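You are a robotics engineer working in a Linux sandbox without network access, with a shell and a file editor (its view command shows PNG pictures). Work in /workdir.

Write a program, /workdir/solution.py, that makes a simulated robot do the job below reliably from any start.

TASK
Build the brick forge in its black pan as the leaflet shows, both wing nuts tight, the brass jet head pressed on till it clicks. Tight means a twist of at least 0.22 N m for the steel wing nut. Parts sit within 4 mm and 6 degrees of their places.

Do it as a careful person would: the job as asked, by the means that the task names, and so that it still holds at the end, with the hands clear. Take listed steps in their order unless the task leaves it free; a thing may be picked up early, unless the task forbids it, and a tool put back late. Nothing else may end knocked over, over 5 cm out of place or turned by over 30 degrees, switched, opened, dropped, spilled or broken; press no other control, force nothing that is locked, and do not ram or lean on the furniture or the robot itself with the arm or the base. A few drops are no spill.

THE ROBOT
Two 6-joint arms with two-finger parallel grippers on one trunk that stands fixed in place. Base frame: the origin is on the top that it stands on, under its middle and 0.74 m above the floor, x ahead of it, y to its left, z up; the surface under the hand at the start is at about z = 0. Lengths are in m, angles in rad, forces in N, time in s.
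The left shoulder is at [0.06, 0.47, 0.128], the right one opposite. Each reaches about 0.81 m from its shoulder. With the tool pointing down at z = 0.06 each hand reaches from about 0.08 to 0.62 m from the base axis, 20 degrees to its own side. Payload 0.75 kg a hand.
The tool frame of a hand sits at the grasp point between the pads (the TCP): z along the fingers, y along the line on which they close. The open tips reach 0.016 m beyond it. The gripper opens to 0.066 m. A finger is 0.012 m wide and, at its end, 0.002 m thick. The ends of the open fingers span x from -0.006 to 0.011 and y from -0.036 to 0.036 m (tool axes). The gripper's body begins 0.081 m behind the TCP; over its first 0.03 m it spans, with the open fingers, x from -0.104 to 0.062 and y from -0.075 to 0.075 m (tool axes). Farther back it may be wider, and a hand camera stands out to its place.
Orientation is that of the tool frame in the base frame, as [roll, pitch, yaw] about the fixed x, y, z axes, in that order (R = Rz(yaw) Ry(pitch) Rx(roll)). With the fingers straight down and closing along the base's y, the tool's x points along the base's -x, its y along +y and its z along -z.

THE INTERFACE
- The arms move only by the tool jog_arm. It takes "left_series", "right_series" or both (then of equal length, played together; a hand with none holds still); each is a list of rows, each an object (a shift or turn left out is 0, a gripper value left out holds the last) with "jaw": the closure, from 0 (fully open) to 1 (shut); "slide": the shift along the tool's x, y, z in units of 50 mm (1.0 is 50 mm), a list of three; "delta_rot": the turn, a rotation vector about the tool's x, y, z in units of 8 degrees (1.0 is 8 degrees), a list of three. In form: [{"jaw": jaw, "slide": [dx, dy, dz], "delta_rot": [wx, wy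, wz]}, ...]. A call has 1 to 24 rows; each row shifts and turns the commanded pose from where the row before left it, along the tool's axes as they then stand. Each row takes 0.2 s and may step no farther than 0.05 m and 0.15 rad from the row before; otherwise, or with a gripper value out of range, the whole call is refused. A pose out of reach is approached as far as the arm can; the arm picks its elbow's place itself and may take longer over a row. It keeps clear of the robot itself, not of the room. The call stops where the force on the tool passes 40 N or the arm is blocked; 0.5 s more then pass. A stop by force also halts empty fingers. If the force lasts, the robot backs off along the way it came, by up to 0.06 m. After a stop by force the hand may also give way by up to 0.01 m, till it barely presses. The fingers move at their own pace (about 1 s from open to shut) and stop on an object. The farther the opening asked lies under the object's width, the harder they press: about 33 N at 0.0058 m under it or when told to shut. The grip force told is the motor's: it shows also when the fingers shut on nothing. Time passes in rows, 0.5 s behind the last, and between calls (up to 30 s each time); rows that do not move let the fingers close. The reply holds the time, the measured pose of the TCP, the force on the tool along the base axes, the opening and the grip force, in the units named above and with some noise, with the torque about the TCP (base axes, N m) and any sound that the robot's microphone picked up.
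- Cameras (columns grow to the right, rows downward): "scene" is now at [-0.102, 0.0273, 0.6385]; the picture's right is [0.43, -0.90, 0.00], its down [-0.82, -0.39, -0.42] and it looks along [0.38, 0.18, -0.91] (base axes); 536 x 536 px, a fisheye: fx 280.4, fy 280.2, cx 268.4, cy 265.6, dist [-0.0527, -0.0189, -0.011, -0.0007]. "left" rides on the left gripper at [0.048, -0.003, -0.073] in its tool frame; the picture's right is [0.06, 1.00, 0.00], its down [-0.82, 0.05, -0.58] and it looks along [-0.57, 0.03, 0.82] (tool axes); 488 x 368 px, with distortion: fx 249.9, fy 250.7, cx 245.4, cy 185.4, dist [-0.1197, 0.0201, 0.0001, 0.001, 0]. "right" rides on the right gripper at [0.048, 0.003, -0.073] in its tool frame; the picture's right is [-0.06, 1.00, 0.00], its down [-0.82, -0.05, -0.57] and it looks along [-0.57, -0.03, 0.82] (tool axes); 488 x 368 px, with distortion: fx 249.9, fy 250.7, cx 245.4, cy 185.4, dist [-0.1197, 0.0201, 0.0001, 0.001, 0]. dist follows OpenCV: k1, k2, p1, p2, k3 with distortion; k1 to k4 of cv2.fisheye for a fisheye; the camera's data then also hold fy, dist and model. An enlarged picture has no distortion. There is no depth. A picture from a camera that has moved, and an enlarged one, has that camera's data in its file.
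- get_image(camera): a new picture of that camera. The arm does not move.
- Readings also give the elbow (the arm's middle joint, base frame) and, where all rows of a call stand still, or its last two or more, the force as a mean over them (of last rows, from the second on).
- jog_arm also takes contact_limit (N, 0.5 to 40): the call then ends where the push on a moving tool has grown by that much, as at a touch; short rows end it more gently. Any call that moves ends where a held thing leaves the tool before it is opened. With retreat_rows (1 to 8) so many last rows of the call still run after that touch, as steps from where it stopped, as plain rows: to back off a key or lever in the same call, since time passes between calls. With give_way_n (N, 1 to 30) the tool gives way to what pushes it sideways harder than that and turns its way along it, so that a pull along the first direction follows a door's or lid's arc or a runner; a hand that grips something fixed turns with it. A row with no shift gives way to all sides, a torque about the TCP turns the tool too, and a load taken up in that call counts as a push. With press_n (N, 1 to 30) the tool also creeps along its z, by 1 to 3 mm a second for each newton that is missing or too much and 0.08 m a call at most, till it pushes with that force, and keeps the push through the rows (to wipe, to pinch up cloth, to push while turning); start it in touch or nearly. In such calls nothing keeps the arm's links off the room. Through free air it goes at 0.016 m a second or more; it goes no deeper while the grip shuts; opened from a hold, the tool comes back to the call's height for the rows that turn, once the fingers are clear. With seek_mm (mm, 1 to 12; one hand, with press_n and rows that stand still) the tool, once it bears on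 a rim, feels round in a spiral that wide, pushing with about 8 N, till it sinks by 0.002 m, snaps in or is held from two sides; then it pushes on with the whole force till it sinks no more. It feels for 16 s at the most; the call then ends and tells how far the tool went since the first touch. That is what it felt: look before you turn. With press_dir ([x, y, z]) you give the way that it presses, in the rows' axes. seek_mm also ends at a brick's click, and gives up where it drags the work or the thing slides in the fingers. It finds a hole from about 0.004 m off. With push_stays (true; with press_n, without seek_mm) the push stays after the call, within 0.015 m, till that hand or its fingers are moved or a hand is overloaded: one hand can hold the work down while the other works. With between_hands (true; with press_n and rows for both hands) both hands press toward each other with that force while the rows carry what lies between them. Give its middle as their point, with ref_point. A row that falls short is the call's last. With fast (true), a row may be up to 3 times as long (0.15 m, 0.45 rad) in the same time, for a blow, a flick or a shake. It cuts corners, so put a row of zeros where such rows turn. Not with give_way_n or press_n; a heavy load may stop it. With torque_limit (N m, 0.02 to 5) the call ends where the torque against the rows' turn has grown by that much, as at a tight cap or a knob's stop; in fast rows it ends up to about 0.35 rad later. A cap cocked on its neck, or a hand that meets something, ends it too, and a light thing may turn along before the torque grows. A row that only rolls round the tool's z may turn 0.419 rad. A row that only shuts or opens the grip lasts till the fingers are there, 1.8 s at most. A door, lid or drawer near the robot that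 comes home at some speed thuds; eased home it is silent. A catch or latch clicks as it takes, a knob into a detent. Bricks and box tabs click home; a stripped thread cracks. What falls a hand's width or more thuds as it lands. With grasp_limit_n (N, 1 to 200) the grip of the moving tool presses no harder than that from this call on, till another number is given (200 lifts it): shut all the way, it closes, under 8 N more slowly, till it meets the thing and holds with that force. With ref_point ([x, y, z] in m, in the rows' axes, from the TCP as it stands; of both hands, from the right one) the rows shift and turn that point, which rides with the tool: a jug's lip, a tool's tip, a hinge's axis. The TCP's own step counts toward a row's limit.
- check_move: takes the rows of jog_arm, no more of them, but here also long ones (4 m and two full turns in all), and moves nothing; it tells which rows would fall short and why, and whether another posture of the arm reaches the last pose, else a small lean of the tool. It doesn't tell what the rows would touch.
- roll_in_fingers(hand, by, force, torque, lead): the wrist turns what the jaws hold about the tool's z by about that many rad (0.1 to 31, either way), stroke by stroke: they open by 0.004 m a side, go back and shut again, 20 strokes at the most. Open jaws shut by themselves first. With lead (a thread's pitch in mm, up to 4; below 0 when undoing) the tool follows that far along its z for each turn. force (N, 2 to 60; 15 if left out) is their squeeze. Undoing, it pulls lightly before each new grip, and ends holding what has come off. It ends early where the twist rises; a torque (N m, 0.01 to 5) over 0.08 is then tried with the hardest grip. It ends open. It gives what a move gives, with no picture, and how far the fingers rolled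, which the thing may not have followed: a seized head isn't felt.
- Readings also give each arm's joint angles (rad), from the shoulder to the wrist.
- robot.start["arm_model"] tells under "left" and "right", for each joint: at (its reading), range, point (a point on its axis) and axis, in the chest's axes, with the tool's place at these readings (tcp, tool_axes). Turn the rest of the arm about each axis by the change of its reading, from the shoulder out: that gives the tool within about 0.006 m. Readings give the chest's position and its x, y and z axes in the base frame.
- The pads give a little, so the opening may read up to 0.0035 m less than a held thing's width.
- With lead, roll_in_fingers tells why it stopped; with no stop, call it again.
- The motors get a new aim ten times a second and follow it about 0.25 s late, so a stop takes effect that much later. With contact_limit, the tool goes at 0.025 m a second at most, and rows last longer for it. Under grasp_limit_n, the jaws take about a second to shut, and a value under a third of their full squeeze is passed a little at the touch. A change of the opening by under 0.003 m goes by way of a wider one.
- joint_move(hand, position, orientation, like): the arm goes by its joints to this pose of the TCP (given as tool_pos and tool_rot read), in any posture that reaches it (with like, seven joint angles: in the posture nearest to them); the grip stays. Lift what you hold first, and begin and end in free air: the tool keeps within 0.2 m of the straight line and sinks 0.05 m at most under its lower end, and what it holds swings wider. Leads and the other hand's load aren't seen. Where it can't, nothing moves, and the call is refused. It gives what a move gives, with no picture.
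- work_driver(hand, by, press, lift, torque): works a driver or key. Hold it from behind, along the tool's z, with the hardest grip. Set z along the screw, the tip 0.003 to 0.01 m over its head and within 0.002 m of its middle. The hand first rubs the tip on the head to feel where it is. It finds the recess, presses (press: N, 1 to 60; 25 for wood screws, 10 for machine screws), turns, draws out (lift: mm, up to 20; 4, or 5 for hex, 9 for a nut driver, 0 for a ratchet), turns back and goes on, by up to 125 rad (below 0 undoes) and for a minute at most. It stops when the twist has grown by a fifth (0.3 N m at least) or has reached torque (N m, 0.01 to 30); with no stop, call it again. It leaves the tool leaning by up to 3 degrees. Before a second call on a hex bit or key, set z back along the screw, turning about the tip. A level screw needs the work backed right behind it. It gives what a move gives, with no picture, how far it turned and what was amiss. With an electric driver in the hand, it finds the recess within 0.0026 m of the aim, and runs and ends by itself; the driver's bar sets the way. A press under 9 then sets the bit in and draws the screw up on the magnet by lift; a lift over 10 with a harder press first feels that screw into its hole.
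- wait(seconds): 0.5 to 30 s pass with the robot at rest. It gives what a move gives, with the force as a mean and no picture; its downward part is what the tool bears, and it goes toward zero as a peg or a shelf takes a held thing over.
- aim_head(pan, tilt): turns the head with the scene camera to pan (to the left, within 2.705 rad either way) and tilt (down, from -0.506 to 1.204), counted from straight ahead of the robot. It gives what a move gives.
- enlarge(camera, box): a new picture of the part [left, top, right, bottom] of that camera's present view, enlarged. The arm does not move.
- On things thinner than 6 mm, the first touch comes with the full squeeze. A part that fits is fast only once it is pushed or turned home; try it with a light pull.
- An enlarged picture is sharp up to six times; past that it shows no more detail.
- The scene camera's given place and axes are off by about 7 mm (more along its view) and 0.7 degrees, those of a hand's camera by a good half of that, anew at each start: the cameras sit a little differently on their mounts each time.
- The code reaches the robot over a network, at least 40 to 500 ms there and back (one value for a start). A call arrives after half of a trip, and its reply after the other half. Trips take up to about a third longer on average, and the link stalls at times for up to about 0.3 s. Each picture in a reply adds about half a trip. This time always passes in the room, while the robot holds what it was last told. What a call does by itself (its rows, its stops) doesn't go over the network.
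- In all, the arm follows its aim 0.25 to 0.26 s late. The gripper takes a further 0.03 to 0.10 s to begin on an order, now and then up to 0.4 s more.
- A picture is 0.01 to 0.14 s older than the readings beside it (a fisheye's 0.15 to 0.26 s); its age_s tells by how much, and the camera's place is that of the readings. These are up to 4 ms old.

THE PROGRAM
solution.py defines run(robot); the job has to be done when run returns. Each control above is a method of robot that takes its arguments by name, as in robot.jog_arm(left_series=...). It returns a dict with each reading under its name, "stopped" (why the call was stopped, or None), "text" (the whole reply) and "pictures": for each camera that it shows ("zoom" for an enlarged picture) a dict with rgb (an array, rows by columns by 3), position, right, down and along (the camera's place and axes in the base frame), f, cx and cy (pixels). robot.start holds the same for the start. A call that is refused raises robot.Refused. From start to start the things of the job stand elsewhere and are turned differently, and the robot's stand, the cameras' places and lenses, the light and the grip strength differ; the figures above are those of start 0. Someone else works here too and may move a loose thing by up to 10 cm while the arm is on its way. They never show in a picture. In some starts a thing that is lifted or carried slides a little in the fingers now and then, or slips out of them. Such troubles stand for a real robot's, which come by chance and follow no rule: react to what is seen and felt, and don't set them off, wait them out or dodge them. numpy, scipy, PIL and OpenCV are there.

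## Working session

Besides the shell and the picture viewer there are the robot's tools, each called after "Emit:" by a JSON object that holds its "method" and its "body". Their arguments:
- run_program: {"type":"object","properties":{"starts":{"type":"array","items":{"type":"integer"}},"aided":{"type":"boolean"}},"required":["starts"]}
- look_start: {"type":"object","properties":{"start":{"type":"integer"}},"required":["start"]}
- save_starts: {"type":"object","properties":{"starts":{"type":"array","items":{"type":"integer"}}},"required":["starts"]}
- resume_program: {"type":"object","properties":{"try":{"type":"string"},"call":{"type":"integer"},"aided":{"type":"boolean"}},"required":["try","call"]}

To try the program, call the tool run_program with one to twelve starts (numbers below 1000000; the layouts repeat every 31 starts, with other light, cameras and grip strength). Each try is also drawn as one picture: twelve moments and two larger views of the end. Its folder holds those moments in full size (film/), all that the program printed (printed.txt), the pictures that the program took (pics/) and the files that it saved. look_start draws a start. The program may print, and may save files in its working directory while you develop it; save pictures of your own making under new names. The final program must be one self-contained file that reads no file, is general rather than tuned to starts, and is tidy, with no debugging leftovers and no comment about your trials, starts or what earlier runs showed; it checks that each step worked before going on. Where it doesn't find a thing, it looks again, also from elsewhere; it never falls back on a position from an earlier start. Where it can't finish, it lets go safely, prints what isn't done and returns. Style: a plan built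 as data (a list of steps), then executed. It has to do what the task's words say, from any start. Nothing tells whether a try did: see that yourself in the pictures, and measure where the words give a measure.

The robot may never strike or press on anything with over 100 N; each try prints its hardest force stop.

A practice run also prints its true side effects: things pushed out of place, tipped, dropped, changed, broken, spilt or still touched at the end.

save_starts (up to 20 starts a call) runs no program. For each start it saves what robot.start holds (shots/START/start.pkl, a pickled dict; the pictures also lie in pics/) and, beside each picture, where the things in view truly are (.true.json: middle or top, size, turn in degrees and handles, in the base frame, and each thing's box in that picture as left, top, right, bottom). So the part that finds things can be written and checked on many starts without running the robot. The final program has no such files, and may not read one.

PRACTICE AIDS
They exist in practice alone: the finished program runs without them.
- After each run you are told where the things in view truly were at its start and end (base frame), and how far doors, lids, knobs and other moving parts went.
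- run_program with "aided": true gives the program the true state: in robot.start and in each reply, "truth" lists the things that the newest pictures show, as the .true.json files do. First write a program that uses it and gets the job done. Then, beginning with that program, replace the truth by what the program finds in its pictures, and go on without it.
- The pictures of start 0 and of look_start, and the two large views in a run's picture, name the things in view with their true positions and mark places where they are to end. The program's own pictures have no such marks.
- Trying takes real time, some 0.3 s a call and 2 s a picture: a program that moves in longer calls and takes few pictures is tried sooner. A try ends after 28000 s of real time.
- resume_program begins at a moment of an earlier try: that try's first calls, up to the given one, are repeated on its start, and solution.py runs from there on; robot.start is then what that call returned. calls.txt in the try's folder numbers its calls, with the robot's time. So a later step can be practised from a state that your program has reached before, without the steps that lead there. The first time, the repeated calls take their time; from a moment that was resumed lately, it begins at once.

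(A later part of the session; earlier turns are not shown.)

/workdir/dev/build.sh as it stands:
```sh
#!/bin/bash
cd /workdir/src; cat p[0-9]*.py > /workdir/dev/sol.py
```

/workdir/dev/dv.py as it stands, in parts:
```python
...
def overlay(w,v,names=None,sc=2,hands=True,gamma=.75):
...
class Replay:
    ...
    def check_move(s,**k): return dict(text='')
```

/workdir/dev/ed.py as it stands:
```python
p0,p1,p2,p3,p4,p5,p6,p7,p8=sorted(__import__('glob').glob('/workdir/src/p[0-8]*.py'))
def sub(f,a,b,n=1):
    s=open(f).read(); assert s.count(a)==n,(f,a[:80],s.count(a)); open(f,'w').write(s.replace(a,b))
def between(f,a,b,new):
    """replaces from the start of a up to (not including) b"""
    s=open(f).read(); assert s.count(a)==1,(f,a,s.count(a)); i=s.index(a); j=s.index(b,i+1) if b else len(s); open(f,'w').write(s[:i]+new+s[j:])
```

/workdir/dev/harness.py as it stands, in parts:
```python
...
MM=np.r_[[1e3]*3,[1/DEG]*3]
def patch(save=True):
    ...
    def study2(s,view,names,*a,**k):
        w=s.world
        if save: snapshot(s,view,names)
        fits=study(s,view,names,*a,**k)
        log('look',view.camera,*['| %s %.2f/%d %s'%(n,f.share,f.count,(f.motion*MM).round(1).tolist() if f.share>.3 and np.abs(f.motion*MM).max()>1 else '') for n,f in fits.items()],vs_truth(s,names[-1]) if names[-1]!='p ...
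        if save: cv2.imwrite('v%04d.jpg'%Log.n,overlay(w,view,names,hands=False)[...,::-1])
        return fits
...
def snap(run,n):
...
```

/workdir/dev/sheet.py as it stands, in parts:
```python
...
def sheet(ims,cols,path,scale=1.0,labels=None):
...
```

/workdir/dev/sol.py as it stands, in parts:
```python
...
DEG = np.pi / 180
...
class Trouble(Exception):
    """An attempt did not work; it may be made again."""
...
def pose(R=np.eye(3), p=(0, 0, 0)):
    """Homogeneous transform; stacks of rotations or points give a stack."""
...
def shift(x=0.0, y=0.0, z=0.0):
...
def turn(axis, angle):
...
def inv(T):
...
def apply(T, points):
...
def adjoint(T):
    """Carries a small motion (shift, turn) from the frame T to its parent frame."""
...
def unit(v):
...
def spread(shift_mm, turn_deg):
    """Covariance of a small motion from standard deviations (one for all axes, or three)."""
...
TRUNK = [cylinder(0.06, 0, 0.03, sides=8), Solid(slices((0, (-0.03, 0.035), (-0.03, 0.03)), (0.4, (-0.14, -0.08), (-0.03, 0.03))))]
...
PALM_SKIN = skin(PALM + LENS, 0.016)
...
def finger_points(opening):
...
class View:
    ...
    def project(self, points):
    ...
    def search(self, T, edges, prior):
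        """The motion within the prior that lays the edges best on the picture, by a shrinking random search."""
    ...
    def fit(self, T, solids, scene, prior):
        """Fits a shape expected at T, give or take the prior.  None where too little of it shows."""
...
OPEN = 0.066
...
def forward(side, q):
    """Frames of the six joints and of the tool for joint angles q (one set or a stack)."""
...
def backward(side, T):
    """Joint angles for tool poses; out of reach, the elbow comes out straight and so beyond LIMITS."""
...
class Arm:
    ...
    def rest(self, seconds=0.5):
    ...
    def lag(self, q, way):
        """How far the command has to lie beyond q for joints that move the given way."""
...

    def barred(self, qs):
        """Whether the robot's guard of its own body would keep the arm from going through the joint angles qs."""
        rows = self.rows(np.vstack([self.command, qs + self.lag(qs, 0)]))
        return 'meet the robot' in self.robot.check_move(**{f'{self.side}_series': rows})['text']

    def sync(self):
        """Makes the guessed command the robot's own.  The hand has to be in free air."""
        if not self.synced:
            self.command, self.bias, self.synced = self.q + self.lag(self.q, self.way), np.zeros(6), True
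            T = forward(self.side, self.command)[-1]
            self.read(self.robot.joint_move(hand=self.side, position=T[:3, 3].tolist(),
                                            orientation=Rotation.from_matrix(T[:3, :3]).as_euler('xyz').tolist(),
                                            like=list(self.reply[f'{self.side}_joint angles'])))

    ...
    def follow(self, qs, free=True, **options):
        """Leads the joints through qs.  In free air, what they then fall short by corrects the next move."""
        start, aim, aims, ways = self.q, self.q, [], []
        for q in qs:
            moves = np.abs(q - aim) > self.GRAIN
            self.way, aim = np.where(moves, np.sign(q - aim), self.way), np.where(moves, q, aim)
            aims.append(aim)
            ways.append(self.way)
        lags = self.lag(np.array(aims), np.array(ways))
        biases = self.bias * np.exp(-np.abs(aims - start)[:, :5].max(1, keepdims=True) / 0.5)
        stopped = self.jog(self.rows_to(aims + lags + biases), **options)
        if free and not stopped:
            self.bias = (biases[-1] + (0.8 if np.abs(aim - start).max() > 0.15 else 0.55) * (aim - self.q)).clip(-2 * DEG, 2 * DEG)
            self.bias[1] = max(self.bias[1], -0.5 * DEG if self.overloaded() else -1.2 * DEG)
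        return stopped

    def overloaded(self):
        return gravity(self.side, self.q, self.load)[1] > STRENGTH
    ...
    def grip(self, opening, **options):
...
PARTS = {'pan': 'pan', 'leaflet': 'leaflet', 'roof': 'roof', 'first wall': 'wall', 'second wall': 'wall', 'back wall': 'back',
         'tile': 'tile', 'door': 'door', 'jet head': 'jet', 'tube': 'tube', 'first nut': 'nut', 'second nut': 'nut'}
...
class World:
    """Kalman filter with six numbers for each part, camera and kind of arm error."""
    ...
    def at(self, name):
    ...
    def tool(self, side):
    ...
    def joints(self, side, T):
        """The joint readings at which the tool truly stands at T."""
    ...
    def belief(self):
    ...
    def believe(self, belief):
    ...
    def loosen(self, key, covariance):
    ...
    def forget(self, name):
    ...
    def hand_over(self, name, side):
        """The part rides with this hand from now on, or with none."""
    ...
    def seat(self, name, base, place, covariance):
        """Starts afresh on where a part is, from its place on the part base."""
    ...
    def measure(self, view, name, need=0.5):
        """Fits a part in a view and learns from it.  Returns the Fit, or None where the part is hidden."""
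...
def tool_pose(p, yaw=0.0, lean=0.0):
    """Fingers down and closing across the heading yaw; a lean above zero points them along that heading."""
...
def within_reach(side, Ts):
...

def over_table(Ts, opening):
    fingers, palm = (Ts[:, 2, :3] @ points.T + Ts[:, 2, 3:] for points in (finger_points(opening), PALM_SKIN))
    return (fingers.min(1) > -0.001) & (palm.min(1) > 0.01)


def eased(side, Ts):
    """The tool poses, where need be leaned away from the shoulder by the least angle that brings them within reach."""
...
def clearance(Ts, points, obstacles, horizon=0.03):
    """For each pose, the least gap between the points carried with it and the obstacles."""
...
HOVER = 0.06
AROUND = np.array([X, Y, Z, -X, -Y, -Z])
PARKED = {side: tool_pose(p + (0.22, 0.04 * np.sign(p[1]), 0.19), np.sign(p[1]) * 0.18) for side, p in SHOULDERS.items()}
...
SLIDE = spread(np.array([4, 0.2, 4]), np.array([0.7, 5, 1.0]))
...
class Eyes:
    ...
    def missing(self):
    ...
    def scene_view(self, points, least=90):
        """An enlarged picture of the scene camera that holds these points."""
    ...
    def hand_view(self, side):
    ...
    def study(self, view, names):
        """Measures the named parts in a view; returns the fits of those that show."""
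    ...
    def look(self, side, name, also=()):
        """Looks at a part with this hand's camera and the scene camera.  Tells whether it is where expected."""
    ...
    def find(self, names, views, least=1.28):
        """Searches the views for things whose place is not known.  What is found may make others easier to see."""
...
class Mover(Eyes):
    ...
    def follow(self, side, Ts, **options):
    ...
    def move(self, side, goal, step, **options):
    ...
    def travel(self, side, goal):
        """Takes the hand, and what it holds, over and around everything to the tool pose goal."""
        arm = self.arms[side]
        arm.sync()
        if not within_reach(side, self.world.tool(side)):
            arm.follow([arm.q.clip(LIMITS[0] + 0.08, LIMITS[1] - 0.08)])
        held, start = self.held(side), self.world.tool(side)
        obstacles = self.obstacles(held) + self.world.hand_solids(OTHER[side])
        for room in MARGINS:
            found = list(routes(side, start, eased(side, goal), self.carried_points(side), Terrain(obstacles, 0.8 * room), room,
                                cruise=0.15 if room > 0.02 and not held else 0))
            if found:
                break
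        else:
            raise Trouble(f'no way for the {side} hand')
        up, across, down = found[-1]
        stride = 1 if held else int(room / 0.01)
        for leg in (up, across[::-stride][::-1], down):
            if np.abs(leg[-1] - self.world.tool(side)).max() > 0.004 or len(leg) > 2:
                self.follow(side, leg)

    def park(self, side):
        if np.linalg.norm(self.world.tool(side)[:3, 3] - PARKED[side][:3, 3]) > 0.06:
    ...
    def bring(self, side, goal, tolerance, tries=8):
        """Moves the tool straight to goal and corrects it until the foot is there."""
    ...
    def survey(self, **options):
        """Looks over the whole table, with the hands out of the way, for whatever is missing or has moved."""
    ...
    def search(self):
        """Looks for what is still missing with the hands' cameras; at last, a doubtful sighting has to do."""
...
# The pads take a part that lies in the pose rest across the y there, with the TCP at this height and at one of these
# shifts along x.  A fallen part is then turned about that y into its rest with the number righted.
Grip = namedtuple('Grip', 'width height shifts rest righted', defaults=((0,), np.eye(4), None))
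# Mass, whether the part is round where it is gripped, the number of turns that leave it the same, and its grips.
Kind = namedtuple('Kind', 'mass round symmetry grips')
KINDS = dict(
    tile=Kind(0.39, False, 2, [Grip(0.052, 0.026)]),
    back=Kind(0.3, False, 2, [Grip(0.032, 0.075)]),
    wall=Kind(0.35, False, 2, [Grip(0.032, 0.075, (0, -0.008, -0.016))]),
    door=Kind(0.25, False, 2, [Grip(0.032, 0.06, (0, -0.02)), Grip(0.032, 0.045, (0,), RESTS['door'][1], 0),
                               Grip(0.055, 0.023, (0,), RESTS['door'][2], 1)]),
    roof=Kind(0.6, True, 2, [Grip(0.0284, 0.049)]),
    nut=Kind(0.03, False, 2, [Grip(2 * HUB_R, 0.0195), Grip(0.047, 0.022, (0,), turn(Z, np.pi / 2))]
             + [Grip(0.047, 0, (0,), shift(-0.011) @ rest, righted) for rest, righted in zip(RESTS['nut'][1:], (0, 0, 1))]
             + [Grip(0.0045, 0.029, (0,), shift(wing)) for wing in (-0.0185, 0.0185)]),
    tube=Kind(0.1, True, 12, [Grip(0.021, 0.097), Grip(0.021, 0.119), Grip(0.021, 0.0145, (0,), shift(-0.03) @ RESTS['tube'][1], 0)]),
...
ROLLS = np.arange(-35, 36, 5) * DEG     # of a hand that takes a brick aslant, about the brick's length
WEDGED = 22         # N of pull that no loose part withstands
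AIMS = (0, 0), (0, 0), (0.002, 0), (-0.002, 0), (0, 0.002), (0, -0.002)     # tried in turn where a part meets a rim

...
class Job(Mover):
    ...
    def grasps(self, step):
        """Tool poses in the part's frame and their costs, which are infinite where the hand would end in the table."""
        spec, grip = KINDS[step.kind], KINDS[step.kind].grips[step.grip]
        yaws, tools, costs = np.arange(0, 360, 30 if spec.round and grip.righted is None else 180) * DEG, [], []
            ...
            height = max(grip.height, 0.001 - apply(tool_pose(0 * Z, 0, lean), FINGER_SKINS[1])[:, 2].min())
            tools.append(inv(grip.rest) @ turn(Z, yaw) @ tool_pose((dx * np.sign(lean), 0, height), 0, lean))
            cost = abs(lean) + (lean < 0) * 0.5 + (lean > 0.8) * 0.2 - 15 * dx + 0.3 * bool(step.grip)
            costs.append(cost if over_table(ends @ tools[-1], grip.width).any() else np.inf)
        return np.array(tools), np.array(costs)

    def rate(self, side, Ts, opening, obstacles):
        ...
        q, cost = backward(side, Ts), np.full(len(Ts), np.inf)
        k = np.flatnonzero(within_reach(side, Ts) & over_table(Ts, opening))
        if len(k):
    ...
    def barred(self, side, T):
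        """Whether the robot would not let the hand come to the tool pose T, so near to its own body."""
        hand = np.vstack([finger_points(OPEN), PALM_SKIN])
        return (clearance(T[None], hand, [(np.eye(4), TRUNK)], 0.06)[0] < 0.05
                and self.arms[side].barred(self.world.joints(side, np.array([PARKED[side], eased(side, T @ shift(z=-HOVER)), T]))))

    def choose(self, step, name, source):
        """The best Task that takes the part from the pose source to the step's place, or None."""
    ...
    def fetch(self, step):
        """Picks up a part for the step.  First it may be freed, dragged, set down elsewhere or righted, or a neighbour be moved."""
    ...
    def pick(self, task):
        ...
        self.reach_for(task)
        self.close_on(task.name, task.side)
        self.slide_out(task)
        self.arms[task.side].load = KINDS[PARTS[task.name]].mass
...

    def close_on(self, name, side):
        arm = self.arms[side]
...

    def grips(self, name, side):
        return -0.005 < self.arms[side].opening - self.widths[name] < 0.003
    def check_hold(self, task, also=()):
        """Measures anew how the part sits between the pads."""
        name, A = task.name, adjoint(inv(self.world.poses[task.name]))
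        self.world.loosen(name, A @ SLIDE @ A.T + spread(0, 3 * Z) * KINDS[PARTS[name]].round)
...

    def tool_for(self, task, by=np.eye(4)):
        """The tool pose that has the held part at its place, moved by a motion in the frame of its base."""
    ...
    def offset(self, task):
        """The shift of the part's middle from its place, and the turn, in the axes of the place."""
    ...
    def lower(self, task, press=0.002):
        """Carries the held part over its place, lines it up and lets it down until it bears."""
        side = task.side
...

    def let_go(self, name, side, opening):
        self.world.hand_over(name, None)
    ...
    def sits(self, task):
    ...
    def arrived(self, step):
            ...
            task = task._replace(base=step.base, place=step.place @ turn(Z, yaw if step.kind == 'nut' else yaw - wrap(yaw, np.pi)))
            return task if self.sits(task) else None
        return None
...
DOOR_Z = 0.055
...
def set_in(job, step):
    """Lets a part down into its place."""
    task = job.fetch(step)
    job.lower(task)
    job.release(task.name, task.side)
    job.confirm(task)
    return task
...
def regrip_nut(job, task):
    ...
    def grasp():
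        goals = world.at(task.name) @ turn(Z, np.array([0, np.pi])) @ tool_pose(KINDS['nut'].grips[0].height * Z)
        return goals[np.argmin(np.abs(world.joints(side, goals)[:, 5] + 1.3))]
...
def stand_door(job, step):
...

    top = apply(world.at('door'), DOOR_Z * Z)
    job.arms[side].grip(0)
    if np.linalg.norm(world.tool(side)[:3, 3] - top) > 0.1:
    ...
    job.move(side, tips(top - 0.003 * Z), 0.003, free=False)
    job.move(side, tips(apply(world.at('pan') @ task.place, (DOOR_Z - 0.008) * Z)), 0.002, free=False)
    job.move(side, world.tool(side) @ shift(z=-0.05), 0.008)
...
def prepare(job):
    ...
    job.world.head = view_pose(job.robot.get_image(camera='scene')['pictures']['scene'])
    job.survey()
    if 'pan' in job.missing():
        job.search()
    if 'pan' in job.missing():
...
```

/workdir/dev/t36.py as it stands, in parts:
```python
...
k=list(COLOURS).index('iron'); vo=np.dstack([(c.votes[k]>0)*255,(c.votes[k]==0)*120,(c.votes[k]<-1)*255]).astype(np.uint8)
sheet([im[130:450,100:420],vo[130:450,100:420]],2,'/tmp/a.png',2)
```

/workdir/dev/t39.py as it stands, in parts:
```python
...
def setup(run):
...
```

```bash
cd /workdir; awk -F'[][ ]' '$2>=60 && $2<=135' runs/038_start54/log.txt | grep -vE "\| pan|look [a-z]+ +(TRUE|$)" | cut -c1-170 | head -90
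```

```text
[60 131]   mv left 1 err [0.7, 0.2, 3.1, -0.1, 0.0, 0.2] F [4.3, -7.0, -5.3] 
[61 132]   mv left 2 err [-1.1, 1.3, -1.4, 0.0, 0.0, 0.3] F [0.6, -1.4, -7.8] 
[62 133]   mv left 1 err [-0.7, 0.8, -1.7, 0.3, 0.1, 0.0] F [4.4, -7.1, -5.9] 
[63 134]   mv left 1 err [0.1, -0.1, -1.9, -0.1, -0.1, -0.1] F [2.4, -4.7, -4.2] 
[64 135]   mv left 1 err [-0.2, 0.6, -1.6, 0.3, -0.0, -0.3] F [4.7, -8.0, -4.3] 
[65 136]   mv left 1 err [0.5, 0.3, -0.3, 0.0, 0.0, -0.1] F [5.0, -8.1, -4.7] 
[66 137]   mv left 5 err [0.4, 0.2, -6.4, 0.1, 0.4, 0.4] F [-5.1, 8.2, 6.7] contact
[67 139]   mv left 4 err [0.4, 0.2, -9.3, 0.0, 0.4, 0.4] F [-5.3, 4.8, 11.9] contact
[69 139] look left | tile 0.91/143   TRUE d[-4, 0, -1] tilt 0/0
[69 139] look scene | tile 0.88/96   TRUE d[-4, 0, -1] tilt 0/1
[70 141]   mv left 2 err [0.8, 0.1, 1.5, -0.5, 0.0, 0.4] F [0.7, -1.3, -7.3] 
[71 142]   mv left 1 err [0.1, 0.1, -0.5, 0.2, -0.1, -0.2] F [4.3, -8.4, -4.7] 
[73 142] look left | tile 0.86/142   TRUE d[-5, -1, 0] tilt 0/0
[73 142] look scene | tile 0.87/125   TRUE d[-4, -1, 0] tilt 0/0
[74 145]   mv left 3 err [0.3, -2.0, 1.5, 0.1, -0.1, 0.1] F [-1.8, 3.2, -2.8] 
[75 146]   mv left 1 err [0.6, -1.9, 2.6, -0.6, -0.3, -0.1] F [-3.5, 5.8, -4.9] 
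[76 147]   mv left 2 err [-1.2, 1.0, -1.1, 0.2, 0.1, -0.1] F [-4.0, 6.8, -4.5] 
[77 147]   mv left 1 err [0.4, -0.6, 1.0, -0.1, 0.1, -0.3] F [0.5, -1.2, -3.3] 
[78 148]   mv left 1 err [0.2, 0.7, -1.2, -0.1, -0.0, 0.4] F [-3.9, 6.9, -4.4] 
[79 149]   mv left 1 err [-0.3, 1.0, 0.2, 0.3, 0.2, -0.1] F [0.7, -2.3, -1.3] 
[80 150]   mv left 1 err [-0.4, 0.1, -0.1, 0.1, 0.1, -0.2] F [-3.1, 7.9, -3.8] 
[81 151]   mv left 1 err [-0.5, 0.1, -0.1, 0.1, 0.1, -0.2] F [-3.9, 6.8, -3.7] 
[82 153]   mv left 5 err [-0.9, 1.1, -6.4, 0.0, 0.3, 0.2] F [-1.2, 0.3, 9.8] contact
[83 154]   mv left 4 err [-1.0, 1.2, -9.3, 0.2, 0.4, -0.0] F [-3.4, 2.2, 13.2] contact
[85 154] look left | tile 0.88/143   TRUE d[-3, 0, 1] tilt 0/0
[85 154] look scene | tile 0.89/123   TRUE d[-4, 0, 1] tilt 0/1
[86 156]   mv left 2 err [-0.3, 0.3, -1.1, -0.0, -0.1, 0.5] F [0.4, -1.7, -7.6] 
[88 156] look left | tile 0.87/141   TRUE d[-4, 0, -1] tilt 0/0
[88 156] look scene | tile 0.87/125   TRUE d[-4, 0, -1] tilt 0/0
[89 158]   mv left 3 err [1.0, -0.4, -0.7, 0.2, 0.1, -0.1] F [-0.3, -0.3, -1.5] 
[90 159]   mv left 1 err [-0.3, 1.4, 0.5, 0.0, 0.1, -0.0] F [-4.3, 6.7, -3.3] 
[91 160]   mv left 1 err [-0.3, 0.7, 0.2, 0.1, 0.1, -0.1] F [-2.5, 5.8, -3.7] 
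[92 161]   mv left 1 err [0.1, -0.1, 0.4, -0.0, 0.1, -0.2] F [-1.7, 4.6, -3.8] 
[93 163]   mv left 5 err [-0.1, 1.0, -6.1, 0.0, 0.2, 0.2] F [-1.8, 0.3, 10.0] contact
[94 164]   mv left 4 err [-0.2, 1.3, -9.0, 0.2, 0.4, 0.1] F [-2.3, 2.3, 14.6] contact
[96 164] look left | tile 0.89/143   TRUE d[-3, 0, 1] tilt 0/0
[96 164] look scene | tile 0.91/123   TRUE d[-4, 0, 1] tilt 0/1
[97 167]   mv left 2 err [0.6, 0.0, 0.9, -0.4, -0.1, 0.2] F [1.5, -1.0, -8.2] 
[99 167] look left | tile 0.89/141   TRUE d[-4, 0, 0] tilt 1/0
[99 167] look scene | tile 0.85/124   TRUE d[-4, 0, 0] tilt 1/0
[100 169]   mv left 2 err [-0.2, 0.1, -1.8, 0.1, -0.1, 0.0] F [4.6, -7.9, -4.0] 
[101 170]   mv left 1 err [-0.2, 0.4, -1.9, 0.1, -0.2, 0.0] F [4.1, -8.3, -4.0] 
[102 171]   mv left 1 err [-0.5, 0.3, -2.3, 0.1, 0.0, -0.2] F [3.2, -6.2, -3.8] 
[103 172]   mv left 1 err [-1.0, 0.3, -1.2, 0.2, 0.2, 0.0] F [4.3, -8.8, -4.0] 
[104 172]   mv left 1 err [0.6, -0.3, 1.9, -0.1, 0.0, 0.2] F [4.7, -8.7, -4.9] 
[105 173]   mv left 1 err [-0.0, 0.1, -0.5, -0.0, 0.1, -0.1] F [-1.3, -0.2, -6.8] 
[106 175]   mv left 5 err [-2.0, 0.4, -6.6, 0.3, 0.3, 0.3] F [-2.0, 1.7, 10.4] contact
[107 176]   mv left 4 err [-2.1, 0.9, -9.5, 0.4, 0.7, 0.2] F [-2.3, 2.7, 13.8] contact
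[109 176] look left | tile 0.88/142   TRUE d[-3, 0, 0] tilt 0/1
[109 176] look scene | tile 0.89/95   TRUE d[-4, 0, 0] tilt 0/1
[110 179]   mv left 2 err [-0.7, -0.3, 4.0, -0.4, -0.1, -0.0] F [1.3, -1.3, -7.4] 
[111 180]   mv left 2 err [1.2, -2.3, 2.1, -0.6, -0.3, 0.1] F [2.4, -3.7, -7.0] 
[112 181]   mv left 1 err [0.9, 0.0, 0.3, 0.2, -0.1, -0.0] F [0.5, -2.6, -6.9] 
[114 181] look left | tile 0.86/141   TRUE d[-4, -1, 0] tilt 0/0
[114 181] look scene | tile 0.88/123   TRUE d[-4, -1, 0] tilt 0/0
[115 183]   mv left 2 err [-0.7, 0.3, -1.5, 0.4, 0.1, 0.1] F [3.9, -8.6, -4.5] 
[116 184]   mv left 1 err [-1.0, 0.1, -1.5, 0.2, 0.1, -0.2] F [4.9, -9.2, -4.4] 
[117 185]   mv left 1 err [0.3, 0.4, -0.7, 0.1, 0.0, -0.2] F [4.5, -7.7, -4.6] 
[118 186]   mv left 1 err [0.4, -0.2, 0.3, -0.1, 0.0, 0.1] F [4.0, -8.1, -4.1] 
[119 186]   mv left 1 err [-0.6, 1.6, -1.5, 0.3, 0.1, 0.1] F [-0.5, 0.0, -7.1] 
[120 187]   mv left 1 err [0.3, -1.0, 0.3, -0.2, -0.1, 0.1] F [4.3, -7.6, -4.9] 
[121 188]   mv left 1 err [0.0, -0.2, 2.0, -0.3, -0.2, 0.2] F [-4.3, 7.2, -4.5] 
[122 189]   mv left 1 err [0.3, -0.4, 1.9, -0.1, -0.1, 0.2] F [-4.1, 6.7, -4.4] 
[123 191]   mv left 5 err [0.1, 2.6, -6.1, 0.2, 0.4, 0.3] F [0.2, 1.3, 7.0] contact
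[124 192]   mv left 4 err [-0.1, 2.8, -9.1, 0.6, 0.8, 0.2] F [-0.4, -3.9, 12.4] contact
[126 192] look left | tile 0.90/110   TRUE d[-3, 0, 0] tilt 1/1
[126 192] look scene | tile 0.91/120   TRUE d[-3, 0, 0] tilt 1/1
[127 195]   mv left 2 err [-1.2, -1.7, -0.1, -0.2, -0.0, 0.1] F [-0.2, -1.1, -8.8] 
[128 196]   mv left 1 err [0.1, 2.4, -3.0, 0.6, 0.2, -0.1] F [2.5, -4.1, -4.8] 
[129 197]   mv left 2 err [1.1, 0.6, -0.2, 0.1, -0.0, -0.1] F [2.7, -4.2, -5.7] 
[130 198]   mv left 1 err [1.1, 0.5, -0.4, 0.0, -0.1, -0.1] F [2.6, -4.0, -5.9] 
[131 199]   mv left 1 err [-0.3, -0.4, -0.6, 0.0, -0.1, -0.3] F [4.3, -6.0, -5.0] 
[133 199] look left | tile 0.89/142   TRUE d[-3, 0, 0] tilt 0/0
[133 199] look scene | tile 0.86/123   TRUE d[-3, 0, 0] tilt 0/0
[134 201]   mv left 3 err [-0.4, 1.1, 0.8, -0.0, -0.0, 0.3] F [-1.4, 1.6, -2.4] 
[135 202]   mv left 1 err [0.2, -0.1, 1.2, -0.1, -0.1, 0.2] F [-4.1, 8.2, -3.6] 
```

```bash
cd /workdir/dev; cat > e6.py <<'E'
from ed import *
# low beliefs
sub(p5,'''def over_table(Ts, opening):
    fingers, palm''','''def over_table(Ts, opening, slack=0.001):
    fingers, palm''')
sub(p5,"fingers.min(1) > -0.001","fingers.min(1) > -slack")
sub(p7,"within_reach(side, Ts) & over_table(Ts, opening))","within_reach(side, Ts) & over_table(Ts, opening, 0.005))")
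# the guard
sub(p3,'''            self.bias[1] = max(self.bias[1], -0.5 * DEG if self.overloaded() else -1.2 * DEG)
''','''            self.bias[1] = max(self.bias[1], -0.5 * DEG if self.overloaded() else -1.2 * DEG)
            ends = forward(self.side, np.array([aim, self.q]))[-1][:, :3, 3]
            self.synced &= np.linalg.norm(ends[0] - ends[1]) < 0.011     # the robot's guard cuts rows short without a word
''')
between(p3,"    def barred(self, qs):","    def sync(self):",'''    def barred(self, via, qs):
        """Whether the robot's guard of its own body would keep the arm from going by way of via through the joint angles qs."""
        via = np.r_[via[:5], qs[0, 5]]
        qs = np.vstack([np.linspace(self.q, via, 7)[1:], np.linspace(via, qs[0], 8)[1:-1], qs])
        rows = self.rows(np.vstack([self.command, qs + self.lag(qs, 0)]))
        return 'meet the robot' in self.robot.check_move(**{f'{self.side}_series': rows})['text']

''')
between(p7,"        hand = np.vstack([finger_points(OPEN), PALM_SKIN])\n        return (clearance","    def choose(",'''        if clearance(T[None], np.vstack([finger_points(OPEN), PALM_SKIN]), [(np.eye(4), TRUNK)], 0.06)[0] > 0.05:
            return False
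        Ts = np.array([eased(side, T @ shift(z=-HOVER)), T, *(pose(p=0.006 * AROUND[[0, 1, 3, 4]]) @ T)])
        return self.arms[side].barred(backward(side, PARKED[side]), self.world.joints(side, Ts))

''')
sub(p7,'''                self.follow(side, leg)
''','''                self.follow(side, leg)
                arm.sync()
''')
# holding
between(p7,'''        name, A = task.name, adjoint(inv(self.world.poses[task.name]))''',"    def tool_for(",'''        name, unchanged, A = task.name, self.world.belief(), adjoint(inv(self.world.poses[task.name]))
        for doubt in (A @ SLIDE @ A.T + spread(0, 3 * Z) * KINDS[PARTS[name]].round, spread(0.3, 0.3)):
            self.world.loosen(name, doubt)
            if self.grips(name, task.side) and self.look(task.side, name, also):
                return
            self.world.believe(unchanged)
        raise Trouble(f'the {name} does not sit in the hand as it did')

    def see_in_hand(self, name, side):
        """Finds out how a part sits between the pads if it has slid or swung far."""
        world, held = self.world, self.world.poses[name]
        views = [self.hand_view(side), self.scene_view(apply(world.tool(side), 0.1 * AROUND))]

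        def score(T):
            world.poses[name] = T
            near, far = (world.measure(view, name, need=np.inf) for view in views)
            return sum(fit.count * (fit.share - 0.5) for fit in (near, far) if fit) - 20 * (not near)

        least, A = max(score(held), 0) + 10, adjoint(inv(held))
        world.loosen(name, A @ SLIDE @ A.T)
        Ts = [turn(Y, angle) @ pose(p=-slid * held[:3, 2]) @ held for angle in np.arange(-72, 73, 12) * DEG for slid in (0, 0.01)]
        scores = [score(T) for T in Ts]
        world.poses[name] = Ts[np.argmax(scores)] if max(scores) > least else held
        for view in views if max(scores) > least else ():
            self.study(view, [name])

''')
between(p7,'''        """Carries the held part over its place, lines it up''',"    def let_go(",'''        """Carries the held part over its place, lines it up and lets it down until it bears or clicks.

        A part that lands on a rim is lined up again where it stands, and after that with other aims.
        """
        side, arm = task.side, self.arms[task.side]
        self.travel(side, self.tool_for(task, task.lead))
        self.check_hold(task, ['pan'])
        self.bring(side, self.tool_for(task, task.lead), 0.002)
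        arm.clicked = False
        for aim in AIMS:
            height = task.touch + 0.004
            self.bring(side, self.tool_for(task, shift(z=height + 0.006)), 0.001)
            if not self.look(side, task.name, ['pan']):
                self.check_hold(task, ['pan'])
            for _ in range(2):
                self.bring(side, self.tool_for(task, shift(*aim, height)), 0.0006)
                self.move(side, self.tool_for(task, shift(*aim, -press)), 0.003, free=False)
                if self.offset(task)[0][2] > 0.0015 and not arm.clicked:
                    self.move(side, self.tool_for(task, shift(*aim, -press - 0.003)), 0.003, free=False)
                    self.check_hold(task, ['pan'])
                height = self.offset(task)[0][2]
                if height < 0.0025 or arm.clicked:
                    return
        raise Trouble(f'the {task.name} does not go down into its place')

''')
sub(p7,"AIMS = (0, 0), (0, 0), (0.002, 0), (-0.002, 0), (0, 0.002), (0, -0.002)     # tried in turn where a part meets a rim","AIMS = (0, 0), (0, 0.002), (0, -0.002), (0.002, 0), (-0.002, 0)     # tried in turn where a part meets a rim")
sub(p7,"            return task if self.sits(task) else None","            return task if self.sits(task) and (step.kind != 'jet' or self.arms[task.side].clicked) else None")
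sub(p8,'''    task = job.fetch(step)
    side, arm = task.side, job.arms[task.side]
    arm.clicked = False
''','''    job.world.seat('tube', 'roof', job.done[-1].place, spread(np.array([0.7, 0.7, 0.3]), 1.2))
    task = job.fetch(step)
    side, arm = task.side, job.arms[task.side]
''')
# nuts
sub(p8,"tool_pose(KINDS['nut'].grips[0].height * Z)","tool_pose(0.021 * Z)")
sub(p7,'''# shifts along x.  A fallen part is then turned about that y into its rest with the number righted.
Grip = namedtuple('Grip', 'width height shifts rest righted', defaults=((0,), np.eye(4), None))''','''# shifts along x.  A fallen part is then turned about that y into its rest with the number righted.
# Where the hand comes aslant, by the angle roll about that x, the part tips to suit the pads.
Grip = namedtuple('Grip', 'width height shifts rest righted roll', defaults=((0,), np.eye(4), None, 0))''')
sub(p7,"Grip(0.047, 0.022, (0,), turn(Z, np.pi / 2))]","Grip(0.047, 0.028, (0,), turn(Z, np.pi / 2))]")
sub(p7,"[Grip(0.0045, 0.029, (0,), shift(wing)) for wing in (-0.0185, 0.0185)]","[Grip(0.0045, 0.029, (0,), shift(wing), None, roll * DEG) for wing in (-0.0185, 0.0185) for roll in (0, -16, 16)]")
sub(p7,'''            tools.append(inv(grip.rest) @ turn(Z, yaw) @ tool_pose((dx * np.sign(lean), 0, height), 0, lean))
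            cost = abs(lean) + (lean < 0) * 0.5 + (lean > 0.8) * 0.2 - 15 * dx + 0.3 * bool(step.grip)
''','''            aslant = shift(z=height - PAD) @ turn(X, grip.roll) @ shift(z=PAD)
            tools.append(inv(grip.rest) @ aslant @ turn(Z, yaw) @ tool_pose(dx * np.sign(lean) * X, 0, lean))
            cost = abs(lean) + (lean < 0) * 0.5 + (lean > 0.8) * 0.2 - 15 * dx + 0.3 * bool(step.grip) + 2 * abs(grip.roll)
''')
sub(p7,"WEDGED = 22 ","PAD = 0.01          # how far beyond the TCP the pads take a low part\nWEDGED = 22 ")
sub(p7,'''        self.close_on(task.name, task.side)
        self.slide_out''','''        self.close_on(task)
        self.slide_out''')
between(p7,"    def close_on(self","    def grips(",'''    def close_on(self, task):
        world, name, arm = self.world, task.name, self.arms[task.side]
        arm.grip(0)
        arm.rest()
        if not self.grips(name, task.side):
            world.forget(name)
            raise Trouble(f'the fingers did not close on the {name}')
        world.hand_over(name, task.side)
        pads = inv(task.grip.rest) @ shift(z=task.grip.height - PAD)
        world.poses[name] = world.poses[name] @ pads @ turn(X, task.grip.roll) @ inv(pads)
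        world.loosen(name, spread(1.2, 1 + 10 * abs(task.grip.roll)))

''')
# door
sub(p8,"    top = apply(world.at('door'), DOOR_Z * Z)\n","    inward = world.at('pan')[:3, 0]\n    top = apply(world.at('door'), DOOR_Z * Z) + 0.011 * unit(np.cross(np.cross(world.at('door')[:3, 2], inward), world.at('door')[:3, 2]))\n")
sub(p8,"(DOOR_Z - 0.008) * Z)), 0.002","(DOOR_Z - 0.008) * Z) + 0.008 * inward), 0.002")
E
python e6.py; bash build.sh; cat /tmp/o1; grep -n "close_on" *.py | grep -v "^sol\|^e[0-9]"
```

```text
038_start57 73s ['second nut is nut 18'] {'second nut': 1.37}
038_start58 67s ['jet head is jet 15'] {}
038_start59 71s ['jet head is jet 28'] {'leaflet': 1.54, 'second nut': 1.58}
038_start60 55s [] {'leaflet': 1.53}
038_start61 70s [] {'leaflet': 1.56, 'tube': 1.54}
038_start126 66s [] {'leaflet': 1.6}
```

```bash
cd /workdir/dev; python - <<'E'
from ed import *
between(p8,"    inward = world.at('pan')[:3, 0]\n","    job.arms[side].grip(0)",'''    inward, across = world.at('pan')[:3, 0], world.at('door')[:3, 1]
    top = apply(world.at('door'), DOOR_Z * Z) + 0.011 * across * np.sign(across @ inward)
''')
E
bash build.sh; export OMP_NUM_THREADS=1 OPENBLAS_NUM_THREADS=1; cat > /tmp/q.py <<'E'
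import sys; sys.path.insert(0,'/workdir/dev')
from t39 import *
ims=[]
for run in ('038_start59','038_start58'):
    job,views,truth=setup(run); w=job.world
    print([ (t['centre'],t['tilt']) for t in truth if 'jet' in t['name']])
    j=snap(run,15)[0]; print('then',j.world.at('jet head')[:3,3]*1e3,j.world.at('jet head')[:3,2])
    job.find(['pan'],views)
    m=World.measure
    def m2(s,view,name,need=0.5):
        f=m(s,view,name,need)
        print('  ',name,views.index(view),s.at(name)[:3,3].round(3)*1e3,s.at(name)[:3,2].round(1),f and '%.2f/%d %s'%(f.share,f.count,(f.motion*MM).round(1))); return f
    World.measure=m2; job.find(['jet head'],views); World.measure=m
    T=w.at('jet head'); v=min(views,key=lambda v:np.linalg.norm(v.project(T[None,:3,3])[0]-268)); u=(v.project(T[None,:3,3])[0]*6).astype(int)
    ims.append(overlay(w,v,['jet head'],sc=6,hands=False)[max(u[1]-300,0):u[1]+300,max(u[0]-300,0):u[0]+300])
sheet(ims,2,'/tmp/a.png')
E
python /tmp/q.py
```

```text
[([0.099, -0.328, 0.015], 90)]Traceback (most recent call last):
  File "/tmp/q.py", line 7, in <module>
    j=snap(run,15)[0]; print('then',j.world.at('jet head')[:3,3]*1e3,j.world.at('jet head')[:3,2])
      ~~~~^^^^^^^^
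  File "/workdir/dev/harness.py", line 47, in snap
    job,view,names=pickle.load(open(min(glob.glob('/workdir/runs/%s*'%run),key=len)+'/s%04d.pkl'%n,'rb')); view.rgb=cv2.imdecode(view.rgb,1); view.T=job.world.at(view.camera); return job,view,names
                               ~~~~^^^^^^^^^^^^^^^^^^^^^^^^^^^^^^^^^^^^^^^^^^^^^^^^^^^^^^^^^^^^^^^^^^^^^
FileNotFoundError: [Errno 2] No such file or directory: '/workdir/runs/038_start59/s0015.pkl'
```

View /tmp/a.png

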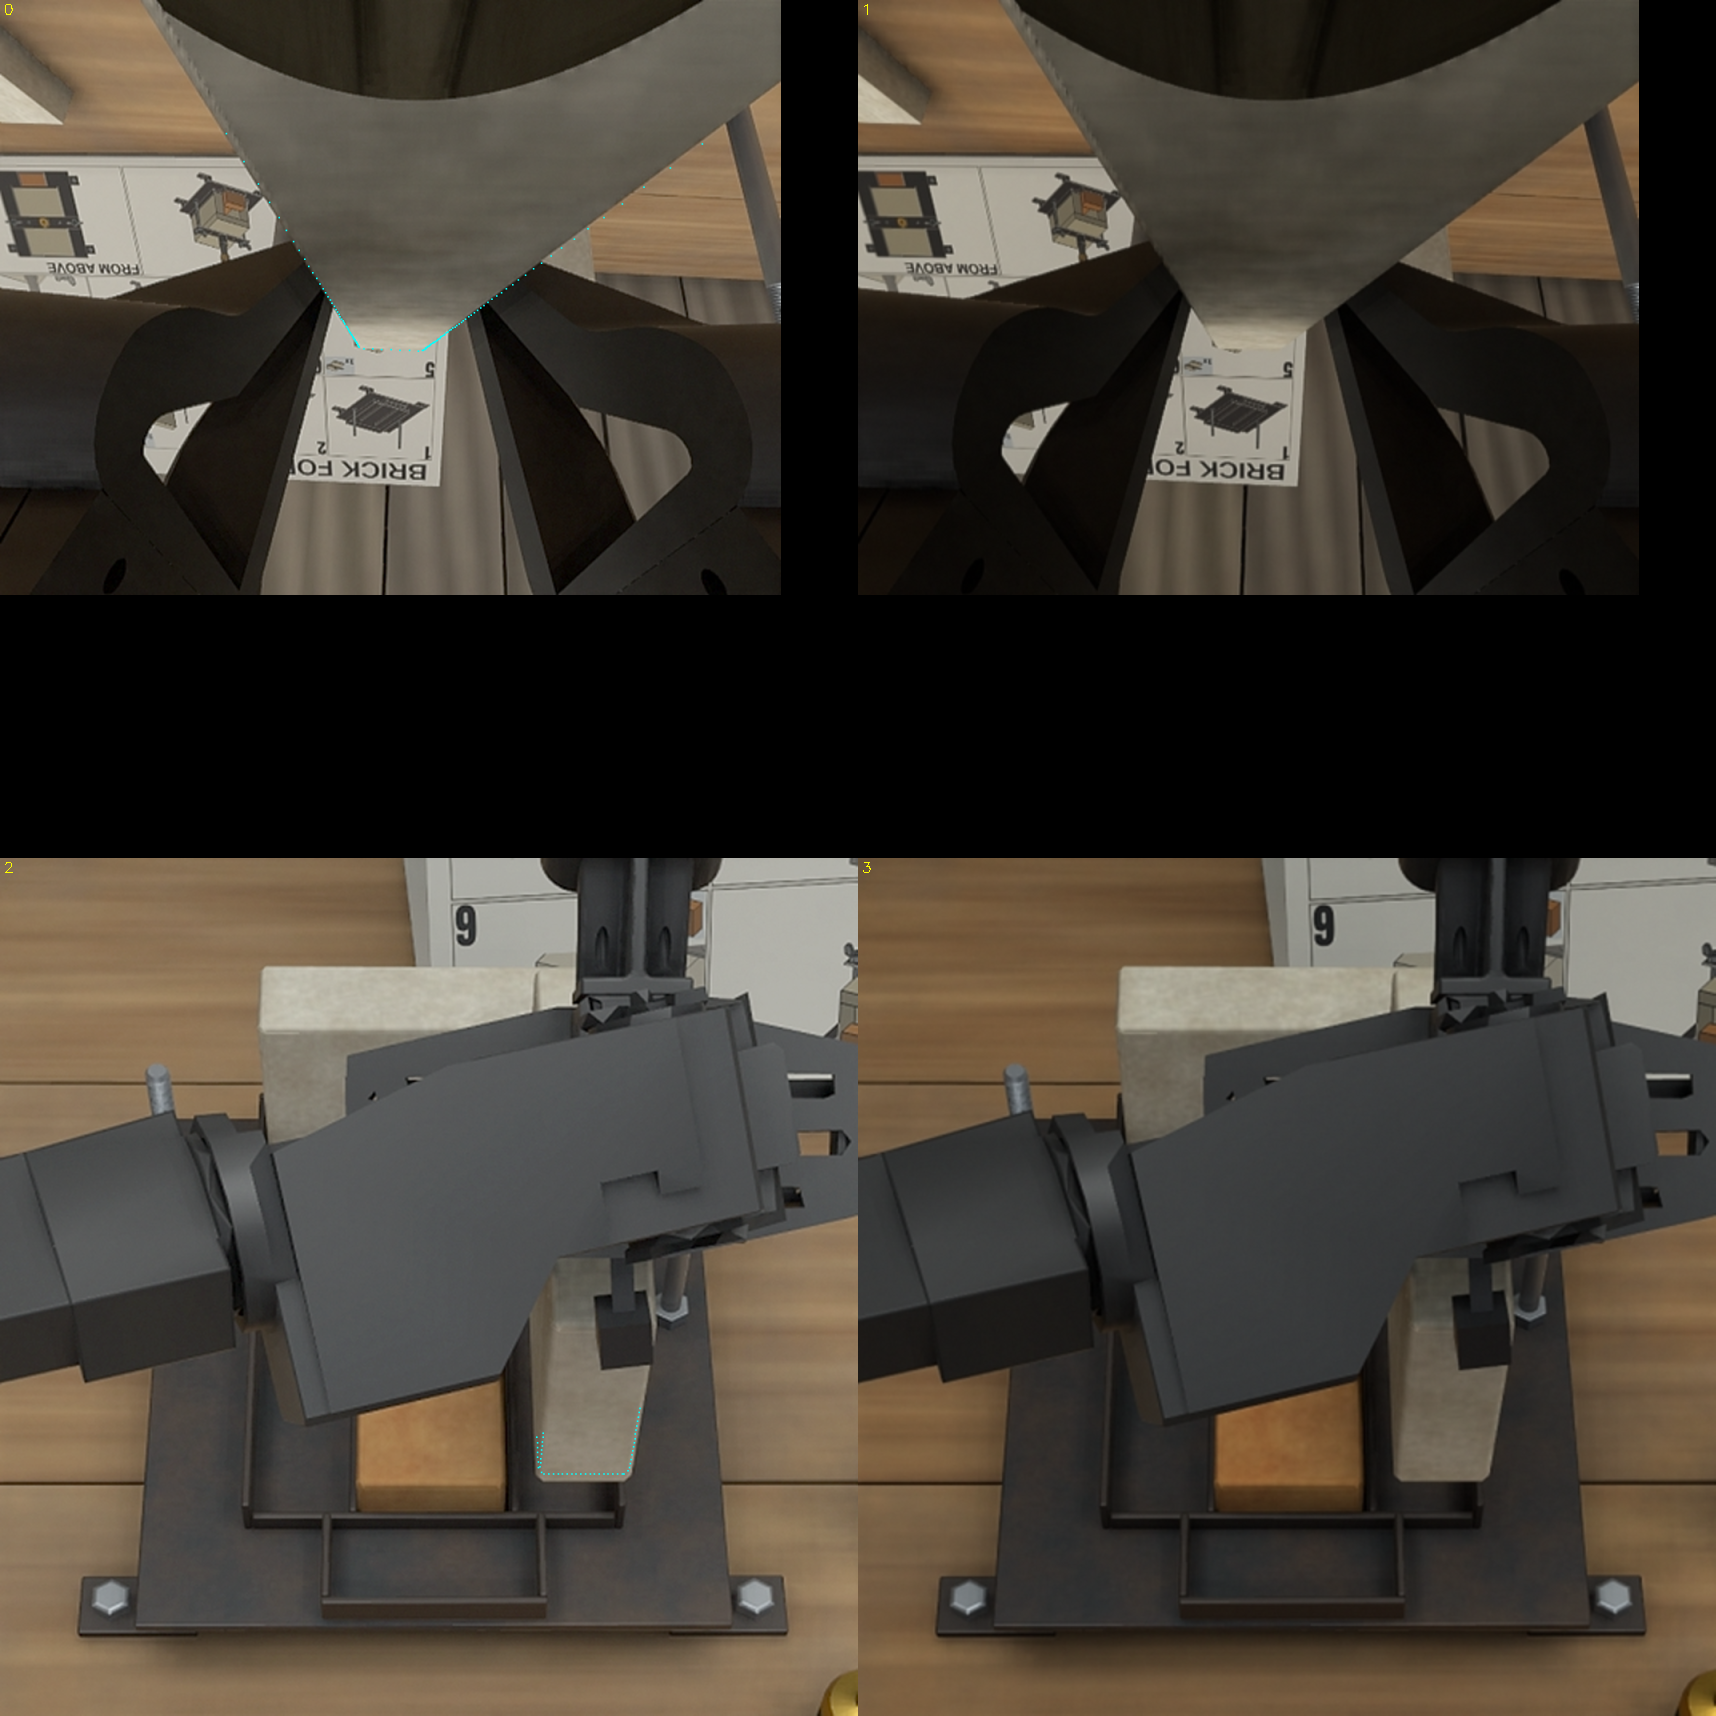

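```bash
cd /workdir/dev; export OMP_NUM_THREADS=1 OPENBLAS_NUM_THREADS=1; sed -i '/j=snap(run,15)/d' /tmp/q.py; python /tmp/q.py
```

```text
[([0.099, -0.328, 0.015], 90)]
   jet head 4 [ 102. -340.    0.] [0. 0. 1.] 0.53/29 [ 1.2  8.2 -1.   0.1 -0.  -0.2]
   jet head 5 [ 102. -340.    0.] [0. 0. 1.] 0.51/29 [ 0.9  7.6 -0.9  0.1 -0.  -0.1]
   jet head 4 [ 102. -328.    0.] [0. 0. 1.] 0.49/29 [ 0.8 -2.7  0.3 -0.   0.  -0.2]
   jet head 5 [ 102. -328.    0.] [0. 0. 1.] 0.60/28 [ -2.7 -14.6   1.8  -0.2   0.1  -0.3]
   jet head 4 [  98. -352.    0.] [0. 0. 1.] 0.56/25 [ 4.8 19.7 -2.5  0.2 -0.1 -0. ]
   jet head 5 [  98. -352.    0.] [0. 0. 1.] 0.38/22 [ 4.4 18.4 -2.4  0.2 -0.1 -0.3]
   jet head 4 [ 106. -363.   15.] [0. 1. 0.] 0.83/38 [ 0.1  2.4  0.6  3.8 -0.   0. ]
   jet head 5 [ 106. -359.   15.] [0. 1. 0.] 0.74/41 [-0.5  2.4 -2.5  2.5  0.   0. ]
   jet head 5 [ 111. -319.   15.] [-0.3 -0.9  0. ] 0.79/31 [ -1.1  -1.8   7.6 -11.9  -0.1  -0. ]
   jet head 5 [ 106. -325.   15.] [-0. -1.  0.] 0.89/31 [-0.4 -0.8  1.1  2.7 -0.  -0. ]
   jet head 4 [ 111. -319.   15.] [-0.3 -0.9  0. ] 0.83/32 [ -1.   -1.8   7.6 -12.3  -0.1  -0. ]
   jet head 4 [ 106. -325.   15.] [-0. -1.  0.] 0.91/30 [-0.2 -0.5  1.5  2.8 -0.  -0. ]
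   jet head 4 [  93. -361.   15.] [0.3 0.9 0. ] 0.78/38 [  0.2  -9.7   2.6 -13.6   0.   -0.1]
   jet head 5 [ 101. -371.   15.] [0.2 1.  0. ] 0.77/40 [ 0.9 -0.7  8.6 -5.7 -0.1 -0. ]
   jet head 4 [ 104. -362.   15.] [0.1 1.  0. ] 0.77/40 [ 0.1 -0.1  0.3 -0.6 -0.  -0. ]
[([0.34, -0.406, 0.027], 0)]
   jet head 4 [ 338. -408.    0.] [0. 0. 1.] 0.99/17 [-2.6  2.  -0.4  0.   0.  -0.1]
   jet head 2 [ 338. -408.    0.] [0. 0. 1.] 0.95/30 [-2.9  1.8 -0.2  0.   0.  -0. ]
   jet head 5 [ 338. -408.    0.] [0. 0. 1.] 0.87/30 [-2.7  1.9 -0.3  0.   0.   0.1]
   jet head 5 [ 334. -396.    0.] [0. 0. 1.] 0.92/34 [-0.4 -8.7  1.5 -0.1  0.   0.2]
   jet head 4 [ 334. -396.    0.] [0. 0. 1.] 0.99/25 [ 0.  -9.   1.4 -0.1  0.  -0.3]
   jet head 2 [ 326. -400.    0.] [0. 0. 1.] 0.91/38 [ 7.7 -4.9  1.6 -0.2  0.   0.8]
   jet head 4 [ 346. -420.    0.] [0. 0. 1.] 0.97/12 [-7.5 10.8 -2.4  0.2 -0.  -0.2]
   jet head 5 [ 322. -388.    0.] [0. 0. 1.] 0.90/35 [ 10.3 -15.7   3.1  -0.3   0.    0.7]
   jet head 2 [ 325. -391.   15.] [ 0.6 -0.8  0. ] 0.92/40 [-0.8 -3.2  2.3 -6.  -0.  -0.1]
   jet head 4 [ 325. -391.   15.] [ 0.6 -0.8  0. ] 1.00/25 [-0.7 -3.1  2.6 -5.7 -0.  -0.1]
   jet head 5 [ 325. -391.   15.] [ 0.6 -0.8  0. ] 0.92/36 [-0.8 -3.1  2.4 -5.2 -0.  -0.1]
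   jet head 5 [ 351. -425.   15.] [-0.6  0.8  0. ] 0.92/35 [ 0.5 -0.6  3.5 -2.2 -0.  -0. ]
   jet head 4 [ 351. -425.   15.] [-0.6  0.8  0. ] 0.88/26 [ 0.5 -0.3  3.4 -1.8 -0.  -0. ]
   jet head 2 [ 351. -425.   15.] [-0.6  0.8  0. ] 0.89/39 [ 0.5 -0.5  3.5 -1.9 -0.  -0. ]
   jet head 4 [ 319. -398.   15.] [ 0.9 -0.5  0. ] 0.97/23 [ 0.1  4.1  2.9  9.4 -0.   0. ]
   jet head 2 [ 319. -398.   15.] [ 0.9 -0.5  0. ] 0.90/38 [-0.3  4.4  3.  11.4 -0.  -0. ]
   jet head 4 [ 337. -407.   -0.] [0. 0. 1.] 0.99/17 [-3.   3.  -0.6  0.1  0.  -0.1]
```

```bash
cd /workdir/dev; python - <<'E'
from ed import *
sub(p8,'''    job.survey()
    if 'pan' in job.missing():
        job.search()''','''    job.survey(least=1.45)
    if 'pan' in job.missing():
        job.search()''')
E
bash build.sh; cat /tmp/o1; pgrep -a python; cat t14.py
```

```text
038_start57 73s ['second nut is nut 18'] {'second nut': 1.37}
038_start58 67s ['jet head is jet 15'] {}
038_start59 71s ['jet head is jet 28'] {'leaflet': 1.54, 'second nut': 1.58}
038_start60 55s [] {'leaflet': 1.53}
038_start61 70s [] {'leaflet': 1.56, 'tube': 1.54}
038_start126 66s [] {'leaflet': 1.6}
034_start20 62s [] {'leaflet': 1.57}
from dv import *
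import sys
G=pickle.load(open('/workdir/dev/survey_truth.pkl','rb'))
def mk(l):
    job=Job(Replay(pickle.load(open('/workdir/shots/%d/start.pkl'%l,'rb')))); w=job.world
    for n,T in G[l]['poses'].items(): w.put({'jet':'jet head'}.get(n,n),T,NUDGED)
    if 'leaflet' not in w.poses: w.put('leaflet',planar(.62,-.35,0),NUDGED)
    job.placed=['pan']; return job
def dry(job):
    w=job.world; out=[]
    def desc(t):
        gs=[gravity(t.side,backward(t.side,T@t.tool),KINDS[PARTS[t.name]].mass)[1] for T in (job.drawn_out(t.name,w.at(t.name)),w.at(t.base)@t.place)]
        return '%s%.0f(%.1f%s%s)'%(t.side[0].upper(),-np.arcsin(t.tool[2,0])/DEG,t.cost,'n' if t.opening<t.grip.width+.009 else '',' g%.1f/%.1f'%tuple(gs) if max(gs)>10.3 else '')
    def pick(t):
        d=job.drawn_out(t.name,w.at(t.name))[:2,3]-w.at(t.name)[:2,3]
        out.append(desc(t)+(' out%s'%(d*1e3).round() if d.any() else '')); return t
    def set_down(t):
        out.append('[%s]>%s>'%(t.name,(w.at(t.base)@t.place)[:2,3])); w.put(t.name,w.at(t.base)@t.spot,NUDGED)
    def drag(t):
        M=t.path[-1]; r=Rotation.from_matrix((t.tool@DOWN)[:3,:3]).as_euler('ZYX'); T=w.at(t.name); e=T@M@inv(t.tool); c=(T@M@shift(z=.07))[:3,3]
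        out.append('DRAG[%s]%s(%.1f) %s>%s '%(t.name,t.side[0],t.cost,(r/DEG).round(),(T@M)[:2,3])); job.wedged=None
        h=(T@M@inv(t.tool))[:3,0]; p=(T@M)[:3,3]-((T@planar(0,0,np.arctan2(h[1],h[0])-heading(T)))[:3,:3]@t.tool[:3,3])
        w.put(t.name,planar(p[0],p[1],np.arctan2(h[1],h[0])),NUDGED)
    job.pick=pick; job.set_down=set_down; job.drag=drag
    if abs(w.at('tile')[:2,3]-(.37,.148)).max()<.01: job.wedged='tile'
    make_room(job,None)
    for step in PLAN:
        if step.lead is None: continue
        out.append(' | '+step.kind+' ')
        try: n=job.fetch(step._replace(place=DOOR_LEANING) if step.kind=='door' else step).name
        except Trouble: out.append('NONE'); n=[n for n in job.loose() if PARTS[n]==step.kind][0]
        w.put(n,w.at(step.base)@step.place,NUDGED); job.placed.append(n)
    return ''.join(out)
if __name__=='__main__':
  for l in map(int,sys.argv[1:]):
    t0=time.time(); s=dry(mk(l)); print(l,'%.0fs'%(time.time()-t0),s,flush=True)
```

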